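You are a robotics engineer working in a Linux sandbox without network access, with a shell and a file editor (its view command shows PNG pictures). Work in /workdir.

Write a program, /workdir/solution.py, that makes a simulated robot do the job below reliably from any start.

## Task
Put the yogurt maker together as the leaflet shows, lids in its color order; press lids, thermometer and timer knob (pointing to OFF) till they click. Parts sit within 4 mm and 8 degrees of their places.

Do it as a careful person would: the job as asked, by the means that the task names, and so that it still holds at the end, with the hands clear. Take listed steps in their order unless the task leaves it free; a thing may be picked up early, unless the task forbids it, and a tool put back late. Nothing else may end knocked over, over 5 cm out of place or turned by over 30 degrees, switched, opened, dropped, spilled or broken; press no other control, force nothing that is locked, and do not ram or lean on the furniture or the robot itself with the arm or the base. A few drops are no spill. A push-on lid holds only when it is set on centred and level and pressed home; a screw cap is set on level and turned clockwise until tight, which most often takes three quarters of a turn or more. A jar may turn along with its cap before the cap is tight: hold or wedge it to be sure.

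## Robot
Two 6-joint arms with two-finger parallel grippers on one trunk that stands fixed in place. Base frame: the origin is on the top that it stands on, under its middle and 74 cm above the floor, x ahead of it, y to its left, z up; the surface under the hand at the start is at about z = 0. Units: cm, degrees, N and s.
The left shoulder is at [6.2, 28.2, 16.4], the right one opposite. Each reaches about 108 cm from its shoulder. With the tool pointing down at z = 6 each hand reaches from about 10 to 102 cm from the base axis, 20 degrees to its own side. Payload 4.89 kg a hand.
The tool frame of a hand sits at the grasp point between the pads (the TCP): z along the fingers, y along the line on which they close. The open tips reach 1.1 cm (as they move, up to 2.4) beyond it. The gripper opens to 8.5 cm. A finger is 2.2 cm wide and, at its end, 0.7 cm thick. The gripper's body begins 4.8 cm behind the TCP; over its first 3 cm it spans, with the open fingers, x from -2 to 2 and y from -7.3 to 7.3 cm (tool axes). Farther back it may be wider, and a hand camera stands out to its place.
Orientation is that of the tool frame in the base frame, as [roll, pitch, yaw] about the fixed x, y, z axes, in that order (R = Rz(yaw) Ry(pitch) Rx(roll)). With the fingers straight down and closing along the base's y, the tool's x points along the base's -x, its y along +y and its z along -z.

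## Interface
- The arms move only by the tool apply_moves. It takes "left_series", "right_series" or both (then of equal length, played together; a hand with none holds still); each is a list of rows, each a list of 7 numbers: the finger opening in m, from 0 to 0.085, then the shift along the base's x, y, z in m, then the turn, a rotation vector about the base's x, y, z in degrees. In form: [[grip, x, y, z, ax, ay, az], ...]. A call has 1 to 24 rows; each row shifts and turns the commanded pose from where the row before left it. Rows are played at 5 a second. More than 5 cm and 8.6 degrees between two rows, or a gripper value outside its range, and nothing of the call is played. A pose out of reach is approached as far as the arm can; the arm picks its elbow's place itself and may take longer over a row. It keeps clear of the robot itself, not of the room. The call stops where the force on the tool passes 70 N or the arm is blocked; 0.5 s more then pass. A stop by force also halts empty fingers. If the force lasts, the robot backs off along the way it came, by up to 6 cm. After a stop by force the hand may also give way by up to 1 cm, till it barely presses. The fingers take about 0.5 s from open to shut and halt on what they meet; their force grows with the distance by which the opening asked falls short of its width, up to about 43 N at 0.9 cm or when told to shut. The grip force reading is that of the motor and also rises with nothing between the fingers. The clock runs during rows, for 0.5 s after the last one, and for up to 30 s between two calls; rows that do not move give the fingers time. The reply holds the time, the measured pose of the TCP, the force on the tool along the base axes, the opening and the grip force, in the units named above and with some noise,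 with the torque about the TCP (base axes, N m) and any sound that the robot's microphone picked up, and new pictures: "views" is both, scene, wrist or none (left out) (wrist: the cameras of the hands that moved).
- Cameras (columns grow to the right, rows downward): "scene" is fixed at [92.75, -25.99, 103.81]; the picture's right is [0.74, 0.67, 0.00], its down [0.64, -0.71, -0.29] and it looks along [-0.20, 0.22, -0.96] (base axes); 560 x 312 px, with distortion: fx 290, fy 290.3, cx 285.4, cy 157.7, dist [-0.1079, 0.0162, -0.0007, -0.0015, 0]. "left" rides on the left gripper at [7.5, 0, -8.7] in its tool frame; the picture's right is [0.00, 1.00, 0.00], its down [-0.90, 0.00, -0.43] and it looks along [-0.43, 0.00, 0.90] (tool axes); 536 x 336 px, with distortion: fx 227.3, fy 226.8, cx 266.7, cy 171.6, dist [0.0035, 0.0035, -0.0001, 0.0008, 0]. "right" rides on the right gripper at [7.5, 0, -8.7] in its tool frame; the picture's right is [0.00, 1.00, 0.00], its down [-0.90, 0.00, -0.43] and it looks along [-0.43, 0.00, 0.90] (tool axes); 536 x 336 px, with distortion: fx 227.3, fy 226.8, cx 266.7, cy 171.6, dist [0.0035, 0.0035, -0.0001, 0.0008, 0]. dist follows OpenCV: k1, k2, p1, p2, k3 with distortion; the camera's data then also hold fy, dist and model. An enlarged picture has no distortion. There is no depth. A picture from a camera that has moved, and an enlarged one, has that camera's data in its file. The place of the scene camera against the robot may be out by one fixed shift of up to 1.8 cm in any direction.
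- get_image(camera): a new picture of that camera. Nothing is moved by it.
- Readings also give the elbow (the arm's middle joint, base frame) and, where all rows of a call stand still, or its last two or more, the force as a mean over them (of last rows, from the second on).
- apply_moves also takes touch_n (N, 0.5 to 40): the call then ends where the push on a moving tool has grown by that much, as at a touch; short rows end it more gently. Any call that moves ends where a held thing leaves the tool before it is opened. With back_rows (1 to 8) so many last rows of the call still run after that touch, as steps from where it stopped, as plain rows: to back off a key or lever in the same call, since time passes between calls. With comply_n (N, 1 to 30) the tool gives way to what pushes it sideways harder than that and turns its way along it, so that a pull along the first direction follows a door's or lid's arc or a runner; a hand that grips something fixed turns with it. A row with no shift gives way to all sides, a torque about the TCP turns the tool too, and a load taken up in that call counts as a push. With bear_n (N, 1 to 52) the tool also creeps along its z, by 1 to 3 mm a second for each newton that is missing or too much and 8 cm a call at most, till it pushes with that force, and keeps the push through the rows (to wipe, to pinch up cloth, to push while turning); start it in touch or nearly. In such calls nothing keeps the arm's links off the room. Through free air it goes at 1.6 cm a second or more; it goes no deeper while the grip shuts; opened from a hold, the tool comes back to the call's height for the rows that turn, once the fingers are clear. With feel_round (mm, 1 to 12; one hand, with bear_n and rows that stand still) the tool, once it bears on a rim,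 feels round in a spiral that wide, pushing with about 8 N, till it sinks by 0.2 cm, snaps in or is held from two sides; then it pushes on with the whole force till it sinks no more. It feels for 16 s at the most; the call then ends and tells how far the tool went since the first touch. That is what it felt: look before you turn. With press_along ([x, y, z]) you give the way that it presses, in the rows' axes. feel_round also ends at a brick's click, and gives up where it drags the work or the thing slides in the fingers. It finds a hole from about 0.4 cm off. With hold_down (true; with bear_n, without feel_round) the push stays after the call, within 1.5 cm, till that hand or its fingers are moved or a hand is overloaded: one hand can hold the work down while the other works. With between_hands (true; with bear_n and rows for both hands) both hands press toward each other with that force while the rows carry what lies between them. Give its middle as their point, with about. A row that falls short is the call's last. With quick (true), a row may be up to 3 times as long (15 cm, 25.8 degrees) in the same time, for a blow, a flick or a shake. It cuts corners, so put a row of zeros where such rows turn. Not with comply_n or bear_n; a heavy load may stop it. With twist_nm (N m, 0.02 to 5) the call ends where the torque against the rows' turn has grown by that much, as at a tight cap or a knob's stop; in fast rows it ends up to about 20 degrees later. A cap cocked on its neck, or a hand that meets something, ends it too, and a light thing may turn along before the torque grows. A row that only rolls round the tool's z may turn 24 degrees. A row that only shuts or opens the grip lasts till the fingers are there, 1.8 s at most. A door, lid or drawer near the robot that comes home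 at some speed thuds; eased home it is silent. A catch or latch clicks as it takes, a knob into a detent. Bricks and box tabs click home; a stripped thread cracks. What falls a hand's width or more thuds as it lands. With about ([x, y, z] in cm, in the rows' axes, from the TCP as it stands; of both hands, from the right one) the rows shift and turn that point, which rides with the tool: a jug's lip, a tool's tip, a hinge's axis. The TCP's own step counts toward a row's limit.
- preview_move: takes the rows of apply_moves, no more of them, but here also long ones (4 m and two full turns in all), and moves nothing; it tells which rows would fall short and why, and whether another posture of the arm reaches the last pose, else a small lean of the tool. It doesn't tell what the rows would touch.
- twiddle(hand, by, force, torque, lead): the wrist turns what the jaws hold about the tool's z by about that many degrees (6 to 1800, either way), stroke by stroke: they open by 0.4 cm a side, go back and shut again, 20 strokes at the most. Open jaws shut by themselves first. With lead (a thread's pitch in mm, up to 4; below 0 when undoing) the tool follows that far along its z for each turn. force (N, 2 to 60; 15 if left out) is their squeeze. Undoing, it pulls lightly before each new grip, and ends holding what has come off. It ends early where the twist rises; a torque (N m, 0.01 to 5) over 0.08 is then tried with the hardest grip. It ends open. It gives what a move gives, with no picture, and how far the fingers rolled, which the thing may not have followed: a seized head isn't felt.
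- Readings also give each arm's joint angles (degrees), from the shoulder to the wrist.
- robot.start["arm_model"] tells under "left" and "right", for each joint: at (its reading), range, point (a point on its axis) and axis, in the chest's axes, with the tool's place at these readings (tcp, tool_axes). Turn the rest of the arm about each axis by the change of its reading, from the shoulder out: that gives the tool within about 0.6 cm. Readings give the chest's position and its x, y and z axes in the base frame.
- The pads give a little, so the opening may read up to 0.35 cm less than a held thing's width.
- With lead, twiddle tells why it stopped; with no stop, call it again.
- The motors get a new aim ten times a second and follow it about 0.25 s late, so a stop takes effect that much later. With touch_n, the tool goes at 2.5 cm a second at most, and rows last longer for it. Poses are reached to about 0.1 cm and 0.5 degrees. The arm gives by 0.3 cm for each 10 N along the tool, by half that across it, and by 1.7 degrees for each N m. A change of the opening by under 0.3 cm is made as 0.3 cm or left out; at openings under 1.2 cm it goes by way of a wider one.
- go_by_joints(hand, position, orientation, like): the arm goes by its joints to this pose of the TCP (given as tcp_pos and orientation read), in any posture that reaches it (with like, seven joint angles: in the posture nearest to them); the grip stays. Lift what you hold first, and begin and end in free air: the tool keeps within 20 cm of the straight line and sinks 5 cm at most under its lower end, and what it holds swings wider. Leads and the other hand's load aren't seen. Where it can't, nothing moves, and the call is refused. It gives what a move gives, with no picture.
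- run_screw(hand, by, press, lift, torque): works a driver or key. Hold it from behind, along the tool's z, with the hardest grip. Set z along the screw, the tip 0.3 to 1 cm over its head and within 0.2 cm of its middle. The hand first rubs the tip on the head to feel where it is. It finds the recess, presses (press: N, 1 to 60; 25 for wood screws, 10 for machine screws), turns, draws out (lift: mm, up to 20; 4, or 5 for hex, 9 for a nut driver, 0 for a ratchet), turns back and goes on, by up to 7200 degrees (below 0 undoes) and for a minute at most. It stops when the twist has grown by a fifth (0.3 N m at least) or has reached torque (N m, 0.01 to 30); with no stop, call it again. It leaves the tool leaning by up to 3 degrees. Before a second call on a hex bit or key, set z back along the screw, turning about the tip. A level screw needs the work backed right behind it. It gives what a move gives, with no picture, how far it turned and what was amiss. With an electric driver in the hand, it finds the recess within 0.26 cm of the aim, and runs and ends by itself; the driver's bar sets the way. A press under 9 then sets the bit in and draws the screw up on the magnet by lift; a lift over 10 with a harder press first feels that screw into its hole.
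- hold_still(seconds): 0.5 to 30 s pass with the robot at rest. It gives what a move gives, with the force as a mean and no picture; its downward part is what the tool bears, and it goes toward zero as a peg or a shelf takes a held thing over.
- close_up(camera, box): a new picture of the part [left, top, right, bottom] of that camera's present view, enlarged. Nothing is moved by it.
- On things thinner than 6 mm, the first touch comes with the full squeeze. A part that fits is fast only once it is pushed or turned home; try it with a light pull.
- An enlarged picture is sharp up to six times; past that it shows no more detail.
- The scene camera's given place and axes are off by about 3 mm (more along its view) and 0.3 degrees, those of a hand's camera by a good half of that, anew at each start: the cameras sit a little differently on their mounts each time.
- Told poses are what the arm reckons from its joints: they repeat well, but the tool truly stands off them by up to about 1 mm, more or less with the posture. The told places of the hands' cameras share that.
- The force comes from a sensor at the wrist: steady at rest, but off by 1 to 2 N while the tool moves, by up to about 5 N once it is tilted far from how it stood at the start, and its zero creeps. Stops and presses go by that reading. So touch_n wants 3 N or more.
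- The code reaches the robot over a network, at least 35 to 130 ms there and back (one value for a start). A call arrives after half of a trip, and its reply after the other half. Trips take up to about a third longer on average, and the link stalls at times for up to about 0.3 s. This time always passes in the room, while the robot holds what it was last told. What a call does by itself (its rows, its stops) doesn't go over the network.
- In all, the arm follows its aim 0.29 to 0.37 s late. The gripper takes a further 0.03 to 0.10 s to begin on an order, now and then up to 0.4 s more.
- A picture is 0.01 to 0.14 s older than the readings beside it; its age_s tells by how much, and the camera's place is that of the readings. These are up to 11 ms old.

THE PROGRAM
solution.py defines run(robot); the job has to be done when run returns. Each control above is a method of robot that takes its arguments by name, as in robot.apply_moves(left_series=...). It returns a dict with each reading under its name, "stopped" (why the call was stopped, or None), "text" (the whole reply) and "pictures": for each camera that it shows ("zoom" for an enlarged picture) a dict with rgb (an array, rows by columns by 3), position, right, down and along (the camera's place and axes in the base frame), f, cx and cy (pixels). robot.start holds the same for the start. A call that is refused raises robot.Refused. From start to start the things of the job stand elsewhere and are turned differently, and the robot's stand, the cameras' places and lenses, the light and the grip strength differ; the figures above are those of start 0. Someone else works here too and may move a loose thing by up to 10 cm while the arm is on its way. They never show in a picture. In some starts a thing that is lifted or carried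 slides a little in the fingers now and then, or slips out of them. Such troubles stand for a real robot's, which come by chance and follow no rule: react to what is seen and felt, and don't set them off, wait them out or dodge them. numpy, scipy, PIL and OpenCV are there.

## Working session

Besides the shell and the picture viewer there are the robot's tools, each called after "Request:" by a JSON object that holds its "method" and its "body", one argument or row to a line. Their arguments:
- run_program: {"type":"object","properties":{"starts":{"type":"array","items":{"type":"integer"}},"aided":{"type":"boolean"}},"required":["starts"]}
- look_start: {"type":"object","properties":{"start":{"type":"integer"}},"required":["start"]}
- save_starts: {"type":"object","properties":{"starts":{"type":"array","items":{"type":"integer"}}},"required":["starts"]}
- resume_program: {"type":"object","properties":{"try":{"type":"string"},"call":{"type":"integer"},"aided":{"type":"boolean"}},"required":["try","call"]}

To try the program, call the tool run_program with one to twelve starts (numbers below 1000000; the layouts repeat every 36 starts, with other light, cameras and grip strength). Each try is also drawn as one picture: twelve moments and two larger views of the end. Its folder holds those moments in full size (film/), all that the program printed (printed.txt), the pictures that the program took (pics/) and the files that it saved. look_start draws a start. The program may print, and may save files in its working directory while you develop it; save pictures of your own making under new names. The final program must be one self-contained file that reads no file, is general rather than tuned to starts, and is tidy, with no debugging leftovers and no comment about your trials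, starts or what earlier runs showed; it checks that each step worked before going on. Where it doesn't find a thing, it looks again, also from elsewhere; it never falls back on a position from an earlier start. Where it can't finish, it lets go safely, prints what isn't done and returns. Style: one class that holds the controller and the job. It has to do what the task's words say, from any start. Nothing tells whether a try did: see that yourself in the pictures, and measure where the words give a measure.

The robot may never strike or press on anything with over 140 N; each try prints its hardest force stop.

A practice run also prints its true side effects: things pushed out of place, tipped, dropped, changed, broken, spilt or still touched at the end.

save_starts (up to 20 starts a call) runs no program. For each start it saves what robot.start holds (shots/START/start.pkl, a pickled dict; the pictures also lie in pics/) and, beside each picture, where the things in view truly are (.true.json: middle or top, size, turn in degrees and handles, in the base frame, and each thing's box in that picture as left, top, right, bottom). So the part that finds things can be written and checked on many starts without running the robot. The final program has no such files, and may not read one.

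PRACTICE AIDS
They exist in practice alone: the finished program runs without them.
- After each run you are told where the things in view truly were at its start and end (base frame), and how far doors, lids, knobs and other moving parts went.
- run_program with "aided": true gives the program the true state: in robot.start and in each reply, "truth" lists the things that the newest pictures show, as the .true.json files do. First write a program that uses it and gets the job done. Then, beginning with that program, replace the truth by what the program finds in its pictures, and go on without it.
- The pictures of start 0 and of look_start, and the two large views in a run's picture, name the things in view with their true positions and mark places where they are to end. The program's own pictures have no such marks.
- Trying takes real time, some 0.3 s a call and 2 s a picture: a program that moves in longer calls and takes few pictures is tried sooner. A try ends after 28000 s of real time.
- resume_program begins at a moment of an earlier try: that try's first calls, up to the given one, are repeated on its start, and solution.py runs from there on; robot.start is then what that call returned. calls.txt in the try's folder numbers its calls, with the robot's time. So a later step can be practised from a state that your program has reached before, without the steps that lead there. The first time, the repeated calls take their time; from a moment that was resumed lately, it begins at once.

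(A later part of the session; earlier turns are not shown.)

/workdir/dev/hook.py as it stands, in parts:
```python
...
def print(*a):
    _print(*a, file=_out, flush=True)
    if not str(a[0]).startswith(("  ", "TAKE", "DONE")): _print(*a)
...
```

```bash
cd /workdir && cat build.sh x.sh && cat dev/hook.py dev/slip.py dev/d1.py dev/x0.py && ls dev tools && cat tools/lg.py tools/ed.py tools/off.py && ls runs | tail -30
```

```text
#!/bin/bash
cd /workdir; cat src/*.py > solution.py; [ "$1" = final ] || cat dev/hook.py >> solution.py; python3 -c "import ast;ast.parse(open('solution.py').read())" && wc -l solution.py
#!/bin/bash
cd /workdir; cat src/*.py dev/hook.py dev/x0.py $1 > solution.py


# ---- development hooks
import pickle, sys
np.set_printoptions(precision=2, suppress=True, linewidth=200)
NAMES = {"base": "maker base", "rack": "jar rack", "jar": "yogurt jar", "cover": "clear cover", "thermometer": "thermometer",
         "red": "red jar lid", "yellow": "yellow jar lid", "blue": "blue jar lid", "knob": "knob", "dial": "thermometer"}
LOG, VIEWS = [], {}
_print, _out = print, open("log.txt", "w")
def print(*a):
    _print(*a, file=_out, flush=True)
    if not str(a[0]).startswith(("  ", "TAKE", "DONE")): _print(*a)
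_Job = YogurtMakerJob
class YogurtMakerJob(_Job):
    def make_view(self, hand, picture, tool, gap):
        v = super().make_view(hand, picture, tool, gap); v.picture = picture; v.truth = getattr(self.robot, "truth_now", None); v.index = getattr(self.robot, "shots", 0); v.mount = self.mount[hand]
        return v
    def note(self, what, kind, views, fit):
        v = views[-1]; e = ""
        c = carry(fit.pose, {"base": (0, -2.15, 2.85), "rack": (0, 0, 2.3), "jar": (0, 0, 3.4), "cover": (0, 0, 3.85), "thermometer": (0, 0, -2.5), "dial": (0, 0, -2.5), "knob": (0, 0, .8)}.get(kind, (0, 0, .62)))
        T = [t for t in (v.truth or []) if NAMES.get(kind, "?") in t["name"]]
        t = min(T, key=lambda t: np.linalg.norm(c - t["centre"])) if T else None
        if t: e = f"err {c - t['centre']} yaw {wrap(heading(fit.pose[:3, 0]) - t['yaw']):.1f} truetilt {t['tilt']}"
        print(f"  #{v.index} c{self.robot.calls} {what} {kind} at {fit.pose[:3, 3]} yaw {heading(fit.pose[:3, 0]):.1f} tilt {tilt(fit.pose):.1f} m{fit.match:.2f} s{fit.seen:.2f} {e}")
        LOG.append(dict(what=what, kind=kind, pose=fit.pose, match=fit.match, true=t, index=v.index,
                        views=[dict(hand=v.hand, picture=v.picture, tool=v.tool, gap=v.gap, free=np.packbits(v.free), pose=v.pose, truth=v.truth) for v in views]))
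    def refine(self, views, kind, *a, **k):
        fit = super().refine(views, kind, *a, **k); f = sys._getframe(1); who = f.f_code.co_name
        while who in ("measure", "examine", "<listcomp>", "<genexpr>", "<lambda>"): f = f.f_back; who = f.f_code.co_name
        self.note(who, kind, views, fit)
        if k.get("mount"): print("  mount", fit.mount[:3, 3], Rotation.from_matrix(fit.mount[:3, :3]).as_rotvec(degrees=True))
        return fit
    def search(self, views, kind, *a, **k):
        found = super().search(views, kind, *a, **k)
        for score, pose in found: self.note("search-" + sys._getframe(1).f_code.co_name, kind, views, SimpleNamespace(pose=pose, match=score, seen=0))
        return found
    def feel(self, *a, **k):
        left = super().feel(*a, **k); who = sys._getframe(1).f_code.co_name
        if who != "sink" and (left > 0.15 or who == "press"): print(f"  c{self.robot.calls} feel in {who} left {left:.2f} F {self.reply[self.hand + '_wrist_force']}")
        return left
    def sink(self, *a):
        left = super().sink(*a); print(f"  c{self.robot.calls} sink left {left:.2f} F {self.reply[self.hand + '_wrist_force']} T {self.reply[self.hand + '_ft_torque']}"); return left
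    def press(self, part):
        z = part.pose[2, 3]; self.robot.peak = 0
        try: super().press(part)
        finally: print(f"  c{self.robot.calls} press peak {self.robot.peak} dz {part.pose[2, 3] - z:.2f} snapped {self.snapped}")
    def sight(self, part, *a):
        ok = super().sight(part, *a)
        if not ok: print(f"NOT SIGHTED {part.kind} c{self.robot.calls}")
        return ok
    def take(self, part, tool, *a):
        print(f"TAKE {part.kind} c{self.robot.calls} t={self.reply['time_s']} yaw {self.yaw(tool):.0f} lean {180 - tilt(tool):.0f} room {self.clearance(tool, a[1], self.obstacles(part)):.2f}")
        super().take(part, tool, *a); print("  gap", self.gap(), "held", self.load.held[:3, 3])
    def check_load(self):
        old = self.load.held; super().check_load(); new = self.load.held; d = np.linalg.norm(new[:3, 3] - old[:3, 3])
        print(f"SLID {self.load.part.kind} c{self.robot.calls}" if d > 0.15 else "  load", new[:3, 3] - old[:3, 3], Rotation.from_matrix(new[:3, :3] @ old[:3, :3].T).as_rotvec(degrees=True), "gap", self.gap())
    def fit(self, *a):
        part = super().fit(*a); print(f"DONE {part.kind} c{self.robot.calls} t={self.reply['time_s']} in base {carry(inverse(self.base.pose), part.pose[:3, 3])}")
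        STATES[self.robot.calls] = pickle.dumps({k: v for k, v in self.__dict__.items() if k not in ("robot", "reply", "vantages")})
        return part
STATES = {}
class Spy:
    def __init__(self, robot): self.r = robot; self.start = robot.start; self.Refused = robot.Refused; self.shots = self.calls = self.peak = 0; self.truth_now = None; self.final = {}
    def __getattr__(self, name):
        f = getattr(self.r, name)
        def g(**k):
            self.calls += 1
            r = f(**k)
            if r.get("pictures"): self.shots += 1; self.truth_now = r.get("truth")
            self.peak = max([self.peak] + [r[h + "_wrist_force"][2] for h in SIDE if h + "_wrist_force" in r])
            heard = [l for l in r["text"].split("\n") if any(w in l.lower() for w in ("sound", "heard", "snap", "click", "thud", "crack"))]
            if heard: print("  HEARD" if heard == ["heard: snap"] else f"HEARD c{self.calls}", r.get("time_s"), heard)
            if k.get("feel_round"): print(f"SPIRAL c{self.calls}", [l for l in r["text"].split("\n") if not l.startswith(("left_", "right_", "chest", "time_s", "stops so far"))])
            if r.get("stopped") and "as much as was asked" not in r["stopped"]: print(f"STOP c{self.calls}", r.get("time_s"), r["stopped"])
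            return r
        return g
def run(robot):
    try:
        YogurtMakerJob(Spy(robot)).run()
    except Exception:
        import traceback; print("CRASH", traceback.format_exc()[-700:])
    finally:
        pickle.dump(LOG, open("log.pkl", "wb")); pickle.dump(STATES, open("states.pkl", "wb"))

# ---- staged drops (practice only): the fingers open early in the first carry of chosen parts
_Job2 = YogurtMakerJob
class YogurtMakerJob(_Job2):
    drops = None
    def travel(self, goal):
        if self.drops is None: self.drops, self.rng = list(DROPS), np.random.default_rng(int(abs(self.base.pose[0, 3] * 1000 + self.tool()[1, 3] * 100)))
        if self.load and self.load.part.kind in self.drops and sys._getframe(1).f_code.co_name == "enter" and not tipped(self.load.part.pose) and not getattr(self, "just", False):
            kind = self.load.part.kind; self.drops.remove(kind); self.just = True
            a, b = self.above(self.tool()), self.above(goal)
            steps = self.steps(self.tool(), a, 4.0) + [STILL] * GAP; k = len(steps) + int(self.rng.integers(*WHEN)); steps = (steps + self.steps(a, b, 4.0))[:k + 2]
            rows = [[(self.grip[self.hand] if i < k else self.load.width + 0.5) / 100, *(float(x) / 100 for x in s[:3]), *map(float, s[3:])] for i, s in enumerate(steps)]
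            self.reply = self.robot.apply_moves(**{self.hand + "_series": rows}); print(f"STAGED drop of {kind} c{self.robot.calls}")
            self.play([STILL] * 3)
        super().travel(goal)
    def fit(self, *a):
        self.just = False
        if a[0] == UNTIL: raise RuntimeError("practice ends here")
        return super().fit(*a)
DROPS, WHEN, GAP, UNTIL = ["jar"] * 6, (-1, 2), 1, "red"


def bare(robot, hand, grip):
    j = YogurtMakerJob.__new__(YogurtMakerJob)
    j.robot, j.reply, j.hand = Spy(robot), robot.start, hand
    j.grip = {"left": 8.5, "right": 8.5}; j.grip[hand] = grip
    j.mount = {h: np.eye(4) for h in SIDE}; j.loose, j.fitted = [], []
    j.lens = {hand: j.make_view(hand, robot.get_image(camera=hand)["pictures"][hand], j.tool(), 8.5)}
    return j
def brief(j, tag=""):
    r, h = j.reply, j.hand
    extra = [l for l in r["text"].split("\n") if not l.startswith(("left_", "right_", "chest", "time_s", "right joints", "left joints", "stops so far"))]
    print(tag, r["time_s"], r[h + "_tcp_pos"], r[h + "_orientation"], "F", r[h + "_wrist_force"], "T", r[h + "_ft_torque"], "gap", r[h + "_finger_gap"], extra)
def restored(robot, state):
    j = YogurtMakerJob.__new__(YogurtMakerJob)
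    j.__dict__.update(pickle.loads(state)); j.robot, j.reply = Spy(robot), robot.start
    j.vantages = {hand: cycle(((-6, 0), (2, 30), (-12, -30))) for hand in SIDE}
    if not isinstance(j.emptied, dict): j.emptied = {"left": [], "right": []}
    return j
def keep(vs): return [dict(hand=v.hand, picture=v.picture, tool=v.tool, gap=v.gap, free=np.packbits(v.free), pose=v.pose, truth=v.truth) for v in vs]
dev:
base.py
d1.py
hook.py
s1.py
s2.py
s3.py
slip.py
st.py
x0.py
x1.py
x2.py
x3.py
x4.py
x5.py
x6.py

tools:
arm2.py
armclear.py
ba.py
ed.py
ev.py
geo.py
leaf.py
leaf2.py
lg.py
m1.py
mont.py
off.py
spread.py
state.py
summ.py
t1.py
t10.py
t11.py
t12.py
t13.py
t14.py
t15.py
t16.py
t2.py
t3.py
t4.py
t5.py
t6.py
t7.py
t8.py
t9.py
tune.py
tune_base.py
exec(open('tools/off.py').read())
def load(run): return pickle.load(open(f'runs/{run}/log.pkl','rb'))
def vw(j,d):
    v=j.make_view(d['hand'],d['picture'],d['tool'],d['gap']); v.pose=d['pose']; v.free=np.unpackbits(d['free'])[:v.free.size].reshape(v.free.shape); return v
def sheet(run,sel,out='v/a.png',cols=3,scale=0.6,S=2):
    j=J(); ims=[]
    for e in load(run) if isinstance(run,str) else sum((load(r) for r in run),[]):
        if sel(e):
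            v=vw(j,e['views'][-1]); im=draw(j,v,e['kind'],e['pose'],S=S); cv2.putText(im,f"#{e['index']} {e['what']} {e['kind']} {e['match']:.2f}",(5,28),0,0.9,(0,255,255),2); ims.append(im)
    mont(ims,out,cols,scale); print(len(ims))
if __name__=='__main__' and len(sys.argv)>2:
    idx=[int(a) for a in sys.argv[2:]]; sheet(sys.argv[1],lambda e:e['index'] in idx)
def sub(s,a,b):
    assert s.count(a)==1,(s.count(a),a); return s.replace(a,b)
def between(s,a,b,new):
    i=s.index(a); k=s.index(b,i); return s[:i]+new+s[k:]
class F:
    def __init__(self,p): self.p=p
    def __enter__(self): self.s=open(self.p).read(); return self
    def __exit__(self,t,*a):
        if t is None: open(self.p,'w').write(self.s)
    def sub(self,a,b): self.s=sub(self.s,a,b)
    def between(self,a,b,new): self.s=between(self.s,a,b,new)
import sys,pickle,time,glob; sys.path.insert(0,'tools')
from mont import mont
src=open('src/10_head.py').read()+"class J:\n    def __init__(self): self.mount={'left':np.eye(4),'right':np.eye(4)}\n"+open('src/30_shapes.py').read()+open('src/40_sight.py').read()+open('src/45_find.py').read()
exec(src)
np.set_printoptions(precision=2,suppress=True,linewidth=200)
STARTS=[0,1,2,9,11,12,14,19,21,26,30,35]
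def data(s): return pickle.load(open(glob.glob(f'runs/007_start{s}/data.pkl')[0],'rb'))
def views(j,D,tag,hand=None):
    return [j.make_view(e['hand'],e['pic'],frame(e['pos'],turn('xyz',e['ori'])),e['gap']) for e in D['log'] if e['tag']==tag and hand in (None,e['hand'])]
def true(D,name):
    out=[]
    for t in D['truth']:
        if name in t['name']:
            T=frame((*t['centre'][:2],t['foot_top_z'][0]),yaw=t['yaw'])
            out.append(T@frame((0,2.15,0)) if 'base' in name else T)
    return out
def err(a,b): return np.array([*(a[:3,3]-b[:3,3]),wrap(heading(a[:3,0])-heading(b[:3,0]))])
def draw(j,v,kind,pose,S=2,im=None,reach=0.12):
    if im is None:
        im=cv2.resize((v.rgb[:,:,::-1]*(0.6+0.4*v.free[...,None])).astype(np.uint8),None,fx=S,fy=S,interpolation=cv2.INTER_CUBIC)
    t=j.trace(v,kind,pose,reach); q=j.project(v,carry(pose,t.points))
    for p,tr,o,se in zip(q,t.trust,t.offset,t.seen):
        if se: cv2.circle(im,tuple(int(round(c)) for c in (p+.5)*S-.5),1,(0,255,0) if tr>.5 and abs(o)<max(1,.06*t.scale) else (255,0,255),-1)
    return im
def crop(j,v,pose,im,S=2,w=200):
    c=(j.project(v,pose[:3,3])*S).astype(int); im=cv2.copyMakeBorder(im,w,w,w,w,0); c=np.clip(c,0,[im.shape[1]-2*w,im.shape[0]-2*w]); return im[c[1]:c[1]+2*w,c[0]:c[0]+2*w]
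020_start35
020_start9
021_start0
021_start2
021_start3
021_start35
022_start1
022_start12
022_start15
022_start17
022_start2
022_start24
022_start35
022_start9
023_start17
024_start12
025_start12
026_start10
026_start11
026_start12
026_start13
026_start17
026_start4
026_start5
026_start6
026_start7
026_start8
027_start20
027_start22
028_start22
```

```bash
cd /workdir; cat tools/leaf.py; cat tools/state.py
```

```text
import cv2,glob,sys,numpy as np
sift=cv2.SIFT_create(contrastThreshold=0.01)
def feats(im):
    g=cv2.resize(cv2.cvtColor(im,cv2.COLOR_BGR2GRAY),None,fx=3,fy=3,interpolation=cv2.INTER_CUBIC); return sift.detectAndCompute(g,None)
ref=cv2.imread('runs/022_start17/film/00_0s.png'); m=np.zeros(ref.shape[:2],np.uint8)
Q=np.float32([[212,28],[392,20],[388,128],[232,140]])
k0,d0=feats(ref); keep=[i for i,k in enumerate(k0) if cv2.pointPolygonTest(Q,(k.pt[0]/3,k.pt[1]/3),False)>0]
k0=[k0[i] for i in keep]; d0=d0[keep]
def corners(f):
    k,d=feats(cv2.imread(f)); M=[a for a,b in cv2.BFMatcher().knnMatch(d0,d,k=2) if a.distance<.8*b.distance]
    if len(M)<8: return None
    H,inl=cv2.findHomography(np.float32([k0[a.queryIdx].pt for a in M])/3,np.float32([k[a.trainIdx].pt for a in M])/3,cv2.RANSAC,1.0)
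    return cv2.perspectiveTransform(Q[None],H)[0] if H is not None and inl.sum()>25 else None
for r in sys.argv[1:]:
    f=sorted(glob.glob(r+'/film/*.png')); C=[corners(x) for x in f]; ok=[c for c in C if c is not None]
    print(r[5:], ' '.join('-' if c is None else f"{np.linalg.norm((c-ok[0])[2:],axis=1).max()/3.9:.1f}" for c in C))
import sys,pickle,zlib,base64
s=pickle.load(open(f'runs/{sys.argv[1]}/states.pkl','rb'))
if len(sys.argv)<3: print(list(s)); sys.exit()
d=pickle.loads(s[int(sys.argv[2])])
import numpy as np
for v in d['lens'].values():
    v.rgb=None; v.picture=None; v.truth=None
print("import zlib,base64\nSTATE=zlib.decompress(base64.b64decode(%r))"%base64.b64encode(zlib.compress(pickle.dumps(d))).decode())
```

```bash
cd /workdir && cat > tools/stat.py <<'EOF'
import re,sys,glob,collections,numpy as np
S=collections.defaultdict(list)
for r in sys.argv[1:]:
    for l in open(r+'/log.txt'):
        m=re.match(r'  #(\d+) c(\d+) (\S+) (\S+) at .* m(-?[\d.]+) s([\d.]+)',l)
        if m: S[m[3],'lid' if m[4] in('red','yellow','blue') else m[4]].append((float(m[5]),float(m[6])))
for k in sorted(S):
    a=np.array(S[k]); print(f"{k[0]:22}{k[1]:12} n{len(a):4} match",np.round(np.percentile(a[:,0],[0,5,50,100]),2),"seen",np.round(np.percentile(a[:,1],[0,50]),2))
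EOF
mv tools/stat.py tools/mstat.py; python3 tools/mstat.py runs/026_*; grep -n "jar" runs/027_start2[02]/log.txt | grep -E "sight|survey|STAGED" | grep -v "search-" | cut -c1-170 | head -90
```

```text
calibrate             base         n  20 match [0.84 0.86 0.89 0.95] seen [0.84 0.9 ]
check_base            base         n  54 match [0.62 0.66 0.83 0.98] seen [0.65 0.74]
check_load            cover        n  22 match [0.74 0.81 0.86 0.94] seen [0.72 0.72]
check_load            dial         n  16 match [0.93 0.94 1.   1.  ] seen [0.97 0.99]
check_load            jar          n 164 match [0.59 0.73 0.82 0.94] seen [0.76 0.8 ]
check_load            knob         n  40 match [0.7  0.92 0.98 1.  ] seen [0.65 0.7 ]
check_load            lid          n 152 match [0.5  0.69 0.88 1.  ] seen [0.69 0.74]
check_load            rack         n  42 match [0.38 0.66 0.8  0.94] seen [0.4  0.41]
check_load            thermometer  n   4 match [0.81 0.82 0.9  0.97] seen [0.72 0.72]
find_seat             base         n  10 match [0.97 0.97 1.   1.  ] seen [0.54 0.55]
find_seat             cover        n  10 match [0.67 0.68 0.75 0.85] seen [0.75 1.  ]
find_seat             grommet      n  10 match [1. 1. 1. 1.] seen [1. 1.]
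find_seat             jar          n  61 match [0.78 0.81 0.89 0.95] seen [1. 1.]
find_seat             rack         n  60 match [0.69 0.73 0.81 0.9 ] seen [0.49 0.57]
find_seat             shaft        n  10 match [0.82 0.82 0.98 1.  ] seen [1. 1.]
put                   cover        n  10 match [0.65 0.65 0.68 0.72] seen [1. 1.]
put                   dial         n  20 match [0.93 0.93 0.99 1.  ] seen [1. 1.]
put                   jar          n  60 match [0.7  0.72 0.78 0.87] seen [1. 1.]
put                   knob         n  10 match [0.93 0.93 0.96 0.98] seen [1. 1.]
put                   lid          n  61 match [0.76 0.88 0.98 1.  ] seen [1. 1.]
put                   rack         n  10 match [0.72 0.74 0.84 0.89] seen [0.72 0.78]
put                   thermometer  n  10 match [0.47 0.49 0.72 0.77] seen [1. 1.]
search-calibrate      base         n  20 match [0.49 0.59 0.79 0.88] seen [0. 0.]
search-check_base     base         n  27 match [0.42 0.45 0.7  0.81] seen [0. 0.]
search-find_base      base         n  10 match [0.6  0.6  0.74 0.9 ] seen [0. 0.]
search-sight          cover        n  10 match [0.97 0.97 0.98 0.98] seen [0. 0.]
search-sight          jar          n  70 match [-0.2  -0.03  0.97  0.98] seen [0. 0.]
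search-sight          knob         n  11 match [0.72 0.74 0.79 0.87] seen [0. 0.]
search-sight          lid          n  63 match [0.9  0.92 0.98 0.99] seen [0. 0.]
search-sight          rack         n  10 match [0.87 0.87 0.9  0.91] seen [0. 0.]
search-sight          thermometer  n  96 match [0.51 0.54 0.6  0.92] seen [0. 0.]
search-survey         cover        n  10 match [0.85 0.9  0.96 0.97] seen [0. 0.]
search-survey         holder       n  10 match [0.45 0.46 0.49 0.82] seen [0. 0.]
search-survey         jar          n  85 match [0.84 0.87 0.93 0.97] seen [0. 0.]
search-survey         knob         n  11 match [0.53 0.55 0.81 0.85] seen [0. 0.]
search-survey         lid          n  60 match [0.84 0.91 0.97 0.99] seen [0. 0.]
search-survey         rack         n  11 match [0.84 0.9  0.97 0.98] seen [0. 0.]
search-survey         thermometer  n  50 match [0.31 0.34 0.5  0.75] seen [0. 0.]
sight                 cover        n  20 match [0.81 0.83 0.94 0.99] seen [1. 1.]
sight                 dial         n 110 match [0.09 0.15 0.78 0.96] seen [1. 1.]
sight                 jar          n 140 match [0.13 0.19 0.89 0.97] seen [0.99 1.  ]
sight                 knob         n  22 match [0.46 0.5  0.97 0.99] seen [1. 1.]
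sight                 lid          n 126 match [0.74 0.87 0.96 1.  ] seen [1. 1.]
sight                 rack         n  20 match [0.94 0.94 0.96 1.  ] seen [0.87 0.88]
sight                 thermometer  n 120 match [0.14 0.21 0.33 0.79] seen [1. 1.]
take                  cover        n  20 match [0.87 0.88 0.96 1.  ] seen [0.71 0.87]
take                  dial         n  40 match [0.93 0.94 1.   1.  ] seen [0.97 1.  ]
take                  jar          n 126 match [0.04 0.78 0.89 0.96] seen [0.77 1.  ]
take                  knob         n  20 match [0.8  0.81 0.92 0.98] seen [0.64 0.86]
take                  lid          n 126 match [0.63 0.85 0.99 1.  ] seen [0.7 0.9]
take                  rack         n  20 match [0.73 0.73 0.82 0.9 ] seen [0.4  0.52]
take                  thermometer  n  28 match [0.51 0.55 0.72 0.98] seen [0.61 0.86]
runs/027_start20/log.txt:163:  #45 c171 survey jar at [ 83.42 -10.55   2.74] yaw -1.2 tilt 94.3 m0.41 s1.00 err [ 4.93 10.86 -1.42] yaw -90.2 truetilt 0
runs/027_start20/log.txt:164:  #45 c171 survey jar at [ 66.69 -20.24   0.64] yaw 0.0 tilt 0.0 m0.55 s0.86 err [-0.21  0.26  0.14] yaw -2.0 truetilt 0
runs/027_start20/log.txt:165:  #45 c171 survey jar at [ 81.63 -14.49   3.04] yaw -28.8 tilt 91.7 m0.36 s0.95 err [ 3.59  8.53 -0.96] yaw -117.8 truetilt 0
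runs/027_start20/log.txt:166:  #45 c171 survey jar at [ 71.04 -18.89   2.4 ] yaw -157.3 tilt 88.2 m0.42 s0.94 err [ 0.99  0.34 -1.39] yaw -159.3 truetilt 0
runs/027_start20/log.txt:167:  #45 c171 survey jar at [ 76.32 -44.24   2.37] yaw 97.4 tilt 82.3 m0.38 s0.45 err [ 1.03 -3.79 -1.07] yaw 8.4 truetilt 0
runs/027_start20/log.txt:168:  #45 c171 survey jar at [ 44.83 -32.32   2.86] yaw -80.5 tilt 93.3 m0.25 s0.65 err [-22.74   0.24  -1.24] yaw -169.5 truetilt 0
runs/027_start20/log.txt:170:  #54 c173 sight jar at [ 66.94 -20.51   0.5 ] yaw 0.0 tilt 0.0 m0.61 s1.00 err [ 0.04 -0.01  0.  ] yaw -2.0 truetilt 0
runs/027_start20/log.txt:175:  #57 c179 sight jar at [ 66.92 -20.5    0.5 ] yaw 0.0 tilt 0.0 m0.63 s1.00 err [ 0.02 -0.    0.  ] yaw -2.0 truetilt 0
runs/027_start20/log.txt:176:  #57 c179 sight jar at [ 66.17 -23.56   2.9 ] yaw -67.3 tilt 90.0 m0.13 s0.75 err [ 0.38  2.51 -1.  ] yaw -156.3 truetilt 0
runs/027_start20/log.txt:177:  #57 c179 sight jar at [ 65.08 -24.07   2.9 ] yaw -60.3 tilt 90.0 m0.15 s0.76 err [-0.33  2.18 -1.  ] yaw -149.3 truetilt 0
runs/027_start20/log.txt:178:  #57 c179 sight jar at [ 67.99 -22.89   2.9 ] yaw -79.1 tilt 90.0 m0.15 s0.74 err [ 1.53  2.97 -1.  ] yaw -168.1 truetilt 0
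runs/027_start20/log.txt:179:  #57 c179 sight jar at [ 66.92 -20.5    0.54] yaw 0.0 tilt 0.0 m0.67 s1.00 err [0.02 0.   0.04] yaw -2.0 truetilt 0
runs/027_start20/log.txt:217:  #59 c193 survey jar at [ 66.85 -20.4    1.16] yaw 0.0 tilt 0.0 m0.46 s0.84 err [-0.05  0.1   0.66] yaw -2.0 truetilt 0
runs/027_start20/log.txt:218:  #59 c193 survey jar at [ 74.72 -44.29   3.11] yaw -91.9 tilt 93.3 m0.31 s0.47 err [-0.   -3.8  -0.99] yaw 179.1 truetilt 0
runs/027_start20/log.txt:219:  #59 c193 survey jar at [ 84.71 -31.23   1.56] yaw 97.5 tilt 83.2 m0.34 s0.44 err [ 9.49  1.34 -1.93] yaw 8.5 truetilt 0
runs/027_start20/log.txt:220:  #59 c193 survey jar at [ 70.42 -43.1    3.42] yaw 50.8 tilt 85.5 m0.19 s0.42 err [-2.17 -3.52 -0.22] yaw -38.2 truetilt 0
runs/027_start20/log.txt:221:  #59 c193 survey jar at [ 80.77 -35.64   3.7 ] yaw -52.8 tilt 102.4 m0.18 s0.36 err [ 3.79 -3.77 -0.93] yaw -141.8 truetilt 0
runs/027_start20/log.txt:222:  #59 c193 survey jar at [ 48.92 -15.08   2.68] yaw -166.4 tilt 98.7 m0.33 s0.59 err [-14.64   5.79  -1.73] yaw -168.4 truetilt 0
runs/027_start20/log.txt:224:  #64 c195 sight jar at [ 66.92 -20.48   0.5 ] yaw 0.0 tilt 0.0 m0.62 s1.00 err [0.02 0.02 0.  ] yaw -2.0 truetilt 0
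runs/027_start20/log.txt:229:  #67 c201 sight jar at [ 66.92 -20.5    0.5 ] yaw 0.0 tilt 0.0 m0.61 s1.00 err [0.02 0.   0.  ] yaw -2.0 truetilt 0
runs/027_start20/log.txt:230:  #67 c201 sight jar at [ 65.03 -23.96   2.9 ] yaw -59.2 tilt 90.0 m0.15 s0.78 err [-0.33  2.33 -1.  ] yaw -148.2 truetilt 0
runs/027_start20/log.txt:231:  #67 c201 sight jar at [ 67.11 -22.92   2.9 ] yaw -75.9 tilt 90.0 m0.15 s0.76 err [ 0.84  2.98 -1.  ] yaw -164.9 truetilt 0
runs/027_start20/log.txt:232:  #67 c201 sight jar at [ 65.42 -23.7    2.9 ] yaw -62.7 tilt 90.0 m0.13 s0.77 err [-0.12  2.48 -1.  ] yaw -151.7 truetilt 0
runs/027_start20/log.txt:233:  #67 c201 sight jar at [ 66.91 -20.5    0.54] yaw 0.0 tilt 0.0 m0.64 s1.00 err [0.01 0.   0.04] yaw -2.0 truetilt 0
runs/027_start20/log.txt:238:  #70 c208 sight jar at [ 80.61 -33.35   2.9 ] yaw -135.8 tilt 90.0 m0.16 s0.62 err [ 3.28  1.38 -1.  ] yaw 135.2 truetilt 0
runs/027_start20/log.txt:239:  #70 c208 sight jar at [ 82.35 -34.99   2.9 ] yaw -151.4 tilt 90.0 m0.13 s0.60 err [ 4.47  0.48 -1.  ] yaw 119.6 truetilt 0
runs/027_start20/log.txt:240:  #70 c208 sight jar at [ 82.17 -33.73   2.9 ] yaw -118.5 tilt 90.0 m0.17 s0.61 err [ 5.65  0.39 -1.  ] yaw 152.5 truetilt 0
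runs/027_start20/log.txt:241:  #70 c208 sight jar at [ 81.38 -34.16   2.9 ] yaw -141.9 tilt 90.0 m0.13 s0.59 err [ 3.8   0.84 -1.  ] yaw 129.1 truetilt 0
runs/027_start20/log.txt:242:  #70 c208 sight jar at [ 82.17 -33.74   2.29] yaw 56.6 tilt 92.4 m0.17 s0.68 err [ 5.48  0.47 -1.75] yaw -32.4 truetilt 0
runs/027_start20/log.txt:248:  #73 c215 sight jar at [ 53.17 -19.25   2.9 ] yaw 179.3 tilt 90.0 m0.25 s0.98 err [-17.13   1.29  -1.  ] yaw 177.3 truetilt 0
runs/027_start20/log.txt:249:  #73 c215 sight jar at [ 52.2  -18.86   2.9 ] yaw -176.4 tilt 90.0 m0.16 s0.95 err [-18.09   1.42  -1.  ] yaw -178.4 truetilt 0
runs/027_start20/log.txt:250:  #73 c215 sight jar at [ 49.63 -17.89   2.9 ] yaw -144.2 tilt 90.0 m0.13 s0.73 err [-20.02   0.62  -1.  ] yaw -146.2 truetilt 0
runs/027_start20/log.txt:251:  #73 c215 sight jar at [ 50.23 -19.04   2.9 ] yaw -168.0 tilt 90.0 m0.14 s0.67 err [-20.     0.76  -1.  ] yaw -170.0 truetilt 0
runs/027_start20/log.txt:252:  #73 c215 sight jar at [ 52.92 -19.21   2.67] yaw -1.1 tilt 92.5 m0.26 s0.97 err [-17.37   1.32  -1.38] yaw -3.1 truetilt 0
runs/027_start20/log.txt:258:  #76 c222 sight jar at [ 71.98 -42.86   2.9 ] yaw -1.0 tilt 90.0 m0.30 s1.00 err [ 0.47 -5.82 -1.  ] yaw -90.0 truetilt 0
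runs/027_start20/log.txt:259:  #76 c222 sight jar at [ 76.27 -42.02   2.9 ] yaw 103.8 tilt 90.0 m0.17 s1.00 err [ 0.55 -1.62 -1.  ] yaw 14.8 truetilt 0
runs/027_start20/log.txt:260:  #76 c222 sight jar at [ 71.29 -46.28   2.9 ] yaw -94.0 tilt 90.0 m0.23 s0.63 err [ -3.85 -12.57  -1.  ] yaw 177.0 truetilt 0
runs/027_start20/log.txt:261:  #76 c222 sight jar at [ 72.8 -46.5   2.9] yaw -105.6 tilt 90.0 m0.19 s0.64 err [ -3.01 -12.68  -1.  ] yaw 165.4 truetilt 0
runs/027_start20/log.txt:262:  #76 c222 sight jar at [ 71.96 -42.76   3.07] yaw 1.4 tilt 89.8 m0.30 s1.00 err [ 0.46 -5.71 -0.81] yaw -87.6 truetilt 0
runs/027_start20/log.txt:302:  #78 c238 survey jar at [ 66.77 -20.37   0.65] yaw 0.0 tilt 0.0 m0.45 s0.86 err [-0.13  0.13  0.15] yaw -2.0 truetilt 0
runs/027_start20/log.txt:303:  #78 c238 survey jar at [ 86.73 -18.02   2.65] yaw -50.1 tilt 91.7 m0.14 s0.60 err [ 9.37  5.82 -1.35] yaw -139.1 truetilt 0
runs/027_start20/log.txt:304:  #78 c238 survey jar at [ 48.86 -15.15   2.53] yaw -172.3 tilt 94.5 m0.48 s0.44 err [-14.67   5.76  -1.63] yaw -174.3 truetilt 0
runs/027_start20/log.txt:305:  #78 c238 survey jar at [ 84.99 -44.34   3.42] yaw -108.5 tilt 89.4 m0.17 s0.56 err [  8.89 -10.42  -0.45] yaw 162.5 truetilt 0
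runs/027_start20/log.txt:306:  #78 c238 survey jar at [ 71.9  -19.06   3.41] yaw 9.5 tilt 101.7 m0.42 s0.88 err [ 1.71  0.94 -1.18] yaw 7.5 truetilt 0
runs/027_start20/log.txt:307:  #78 c238 survey jar at [ 83.05 -35.35   3.58] yaw -42.5 tilt 97.2 m0.16 s0.64 err [ 5.55 -3.88 -0.74] yaw -131.5 truetilt 0
runs/027_start20/log.txt:312:  #85 c244 sight jar at [ 50.58 -17.84   2.9 ] yaw -151.9 tilt 90.0 m0.16 s0.84 err [-19.31   1.06  -1.  ] yaw -153.9 truetilt 0
runs/027_start20/log.txt:313:  #85 c244 sight jar at [ 49.18 -18.85   2.9 ] yaw -178.8 tilt 90.0 m0.17 s0.69 err [-21.12   1.57  -1.  ] yaw 179.2 truetilt 0
runs/027_start20/log.txt:314:  #85 c244 sight jar at [ 48.39 -18.04   2.9 ] yaw -159.4 tilt 90.0 m0.17 s0.66 err [-21.69   1.26  -1.  ] yaw -161.4 truetilt 0
runs/027_start20/log.txt:315:  #85 c244 sight jar at [ 45.44 -18.41   2.9 ] yaw -109.2 tilt 90.0 m0.16 s0.50 err [-22.57  -1.12  -1.  ] yaw -111.2 truetilt 0
runs/027_start20/log.txt:316:  #85 c244 sight jar at [ 48.59 -18.94   2.57] yaw 1.0 tilt 93.1 m0.20 s0.71 err [-21.71   1.54  -1.51] yaw -1.0 truetilt 0
runs/027_start20/log.txt:319:  #86 c246 sight jar at [ 66.94 -20.47   0.5 ] yaw 0.0 tilt 0.0 m0.62 s1.00 err [0.04 0.03 0.  ] yaw -2.0 truetilt 0
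runs/027_start20/log.txt:324:  #89 c252 sight jar at [ 66.91 -20.5    0.5 ] yaw 0.0 tilt 0.0 m0.66 s1.00 err [ 0.01 -0.    0.  ] yaw -2.0 truetilt 0
runs/027_start20/log.txt:325:  #89 c252 sight jar at [ 65.5  -17.09   2.9 ] yaw -73.7 tilt 90.0 m0.19 s1.00 err [-0.45  0.15 -1.  ] yaw -75.7 truetilt 0
runs/027_start20/log.txt:326:  #89 c252 sight jar at [ 64.33 -24.37   2.9 ] yaw -54.4 tilt 90.0 m0.15 s0.82 err [-0.79  2.06 -1.  ] yaw -143.4 truetilt 0
runs/027_start20/log.txt:327:  #89 c252 sight jar at [ 67.46 -22.91   2.9 ] yaw -78.4 tilt 90.0 m0.14 s0.80 err [ 1.04  2.96 -1.  ] yaw -167.4 truetilt 0
runs/027_start20/log.txt:328:  #89 c252 sight jar at [ 66.91 -20.5    0.52] yaw 0.0 tilt 0.0 m0.66 s1.00 err [ 0.01 -0.    0.02] yaw -2.0 truetilt 0
runs/027_start20/log.txt:367:  #91 c268 survey jar at [ 66.7  -20.25   0.72] yaw 0.0 tilt 0.0 m0.52 s0.85 err [-0.2   0.25  0.22] yaw -2.0 truetilt 0
runs/027_start20/log.txt:368:  #91 c268 survey jar at [ 83.2  -11.77   3.44] yaw -1.1 tilt 95.0 m0.30 s0.81 err [ 4.71  9.56 -0.76] yaw -90.1 truetilt 0
runs/027_start20/log.txt:369:  #91 c268 survey jar at [ 80.36 -16.84   3.35] yaw -45.2 tilt 101.6 m0.27 s0.77 err [ 2.88  6.8  -1.23] yaw -134.2 truetilt 0
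runs/027_start20/log.txt:370:  #91 c268 survey jar at [ 71.09 -19.     2.28] yaw -158.6 tilt 88.0 m0.43 s0.98 err [ 1.01  0.3  -1.49] yaw -160.6 truetilt 0
runs/027_start20/log.txt:371:  #91 c268 survey jar at [ 82.54 -27.73   1.17] yaw 3.6 tilt 98.1 m0.13 s0.57 err [ 4.18  1.74 -3.21] yaw -85.4 truetilt 0
runs/027_start20/log.txt:372:  #91 c268 survey jar at [ 82.37 -21.46   2.38] yaw -0.3 tilt 103.0 m0.25 s0.47 err [ 3.96 -0.16 -2.28] yaw -89.3 truetilt 0
runs/027_start20/log.txt:374:  #96 c270 sight jar at [ 66.92 -20.48   0.5 ] yaw 0.0 tilt 0.0 m0.62 s1.00 err [0.02 0.02 0.  ] yaw -2.0 truetilt 0
runs/027_start20/log.txt:379:  #99 c276 sight jar at [ 66.93 -20.5    0.5 ] yaw 0.0 tilt 0.0 m0.61 s1.00 err [0.03 0.   0.  ] yaw -2.0 truetilt 0
runs/027_start20/log.txt:380:  #99 c276 sight jar at [ 64.98 -24.09   2.9 ] yaw -59.6 tilt 90.0 m0.14 s0.82 err [-0.4   2.18 -1.  ] yaw -148.6 truetilt 0
runs/027_start20/log.txt:381:  #99 c276 sight jar at [ 65.88 -16.99   2.9 ] yaw -79.2 tilt 90.0 m0.19 s1.00 err [-0.38  0.17 -1.  ] yaw -81.2 truetilt 0
runs/027_start20/log.txt:382:  #99 c276 sight jar at [ 70.48 -17.28   2.9 ] yaw 53.9 tilt 90.0 m0.22 s0.71 err [-2.62  6.77 -1.  ] yaw -35.1 truetilt 0
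runs/027_start20/log.txt:383:  #99 c276 sight jar at [ 66.93 -20.5    0.49] yaw 0.0 tilt 0.0 m0.62 s1.00 err [ 0.03  0.   -0.01] yaw -2.0 truetilt 0
runs/027_start22/log.txt:56:  #26 c91 sight jar at [ 50.79 -31.43   0.5 ] yaw 0.0 tilt 0.0 m0.92 s1.00 err [-0.01 -0.03  0.  ] yaw -91.0 truetilt 0
runs/027_start22/log.txt:61:STAGED drop of jar c101
runs/027_start22/log.txt:64:  #29 c106 sight jar at [ 48.1  -27.57   9.35] yaw 0.0 tilt 0.0 m0.25 s1.00 err [-2.9   3.83  8.85] yaw -96.0 truetilt 0
runs/027_start22/log.txt:76:  #33 c115 sight jar at [ 50.97 -31.45   0.5 ] yaw 0.0 tilt 0.0 m0.93 s1.00 err [-0.03 -0.05  0.  ] yaw -96.0 truetilt 0
runs/027_start22/log.txt:90:  #40 c139 sight jar at [ 58.7  -31.35   0.5 ] yaw 0.0 tilt 0.0 m0.91 s1.00 err [-0.   -0.05  0.  ] yaw -91.0 truetilt 0
runs/027_start22/log.txt:96:STAGED drop of jar c148
runs/027_start22/log.txt:99:  #43 c153 sight jar at [ 54.55 -20.64  11.02] yaw 0.0 tilt 0.0 m0.33 s1.00 err [ 8.25 -2.04  8.82] yaw -96.0 truetilt 0
runs/027_start22/log.txt:104:  #46 c159 sight jar at [ 55.88 -21.16   2.9 ] yaw -1.3 tilt 90.0 m0.42 s1.00 err [ 1.38  6.87 -1.5 ] yaw -98.3 truetilt 17
runs/027_start22/log.txt:105:  #46 c159 sight jar at [ 55.91 -20.35   2.9 ] yaw -0.5 tilt 90.0 m0.41 s1.00 err [ 1.41  7.72 -1.5 ] yaw -97.5 truetilt 17
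runs/027_start22/log.txt:106:  #46 c159 sight jar at [ 55.91 -18.94   2.9 ] yaw -1.3 tilt 90.0 m0.37 s1.00 err [ 1.41  9.08 -1.5 ] yaw -98.3 truetilt 17
runs/027_start22/log.txt:107:  #46 c159 sight jar at [ 55.64 -23.07   2.9 ] yaw 15.4 tilt 90.0 m0.41 s1.00 err [ 1.02  5.93 -1.5 ] yaw -81.6 truetilt 17
runs/027_start22/log.txt:108:  #46 c159 sight jar at [ 55.87 -21.68   2.56] yaw -3.3 tilt 88.5 m0.49 s1.00 err [ 1.37  6.34 -1.75] yaw -100.3 truetilt 17
runs/027_start22/log.txt:116:  #49 c167 sight jar at [ 54.85 -20.64  11.02] yaw 0.0 tilt 0.0 m0.38 s1.00 err [ 8.55 -2.04  8.82] yaw -96.0 truetilt 0
runs/027_start22/log.txt:121:  #52 c173 sight jar at [ 55.87 -21.15   2.9 ] yaw -1.9 tilt 90.0 m0.43 s1.00 err [ 1.36  6.83 -1.5 ] yaw -98.9 truetilt 17
runs/027_start22/log.txt:122:  #52 c173 sight jar at [ 55.89 -20.6    2.9 ] yaw -2.5 tilt 90.0 m0.42 s1.00 err [ 1.38  7.35 -1.5 ] yaw -99.5 truetilt 17
runs/027_start22/log.txt:123:  #52 c173 sight jar at [ 55.85 -21.65   2.9 ] yaw -1.7 tilt 90.0 m0.42 s1.00 err [ 1.35  6.35 -1.5 ] yaw -98.7 truetilt 17
runs/027_start22/log.txt:124:  #52 c173 sight jar at [ 55.91 -19.02   2.9 ] yaw -0.4 tilt 90.0 m0.35 s1.00 err [ 1.41  9.06 -1.5 ] yaw -97.4 truetilt 17
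runs/027_start22/log.txt:125:  #52 c173 sight jar at [ 55.72 -21.68   2.39] yaw -3.5 tilt 85.0 m0.50 s1.00 err [ 1.21  6.33 -1.71] yaw -100.5 truetilt 17
runs/027_start22/log.txt:133:  #48 c173 survey jar at [ 58.76 -39.18   0.5 ] yaw 0.0 tilt 0.0 m0.77 s0.76 err [-0.04  0.02 -0.  ] yaw -91.0 truetilt 0
runs/027_start22/log.txt:134:  #48 c173 survey jar at [ 57.66 -28.98   0.9 ] yaw 0.0 tilt 0.0 m0.39 s0.66 err [-0.24 -0.88 -0.1 ] yaw -97.0 truetilt 17
runs/027_start22/log.txt:135:  #48 c173 survey jar at [ 59.84 -56.17   1.67] yaw 93.1 tilt 81.4 m0.46 s0.52 err [ 0.63 -5.72 -1.72] yaw 2.1 truetilt 0
runs/027_start22/log.txt:136:  #48 c173 survey jar at [ 32.14 -21.5    3.26] yaw -123.9 tilt 97.3 m0.18 s0.56 err [-12.5    0.04  -2.78] yaw 140.1 truetilt 0
```

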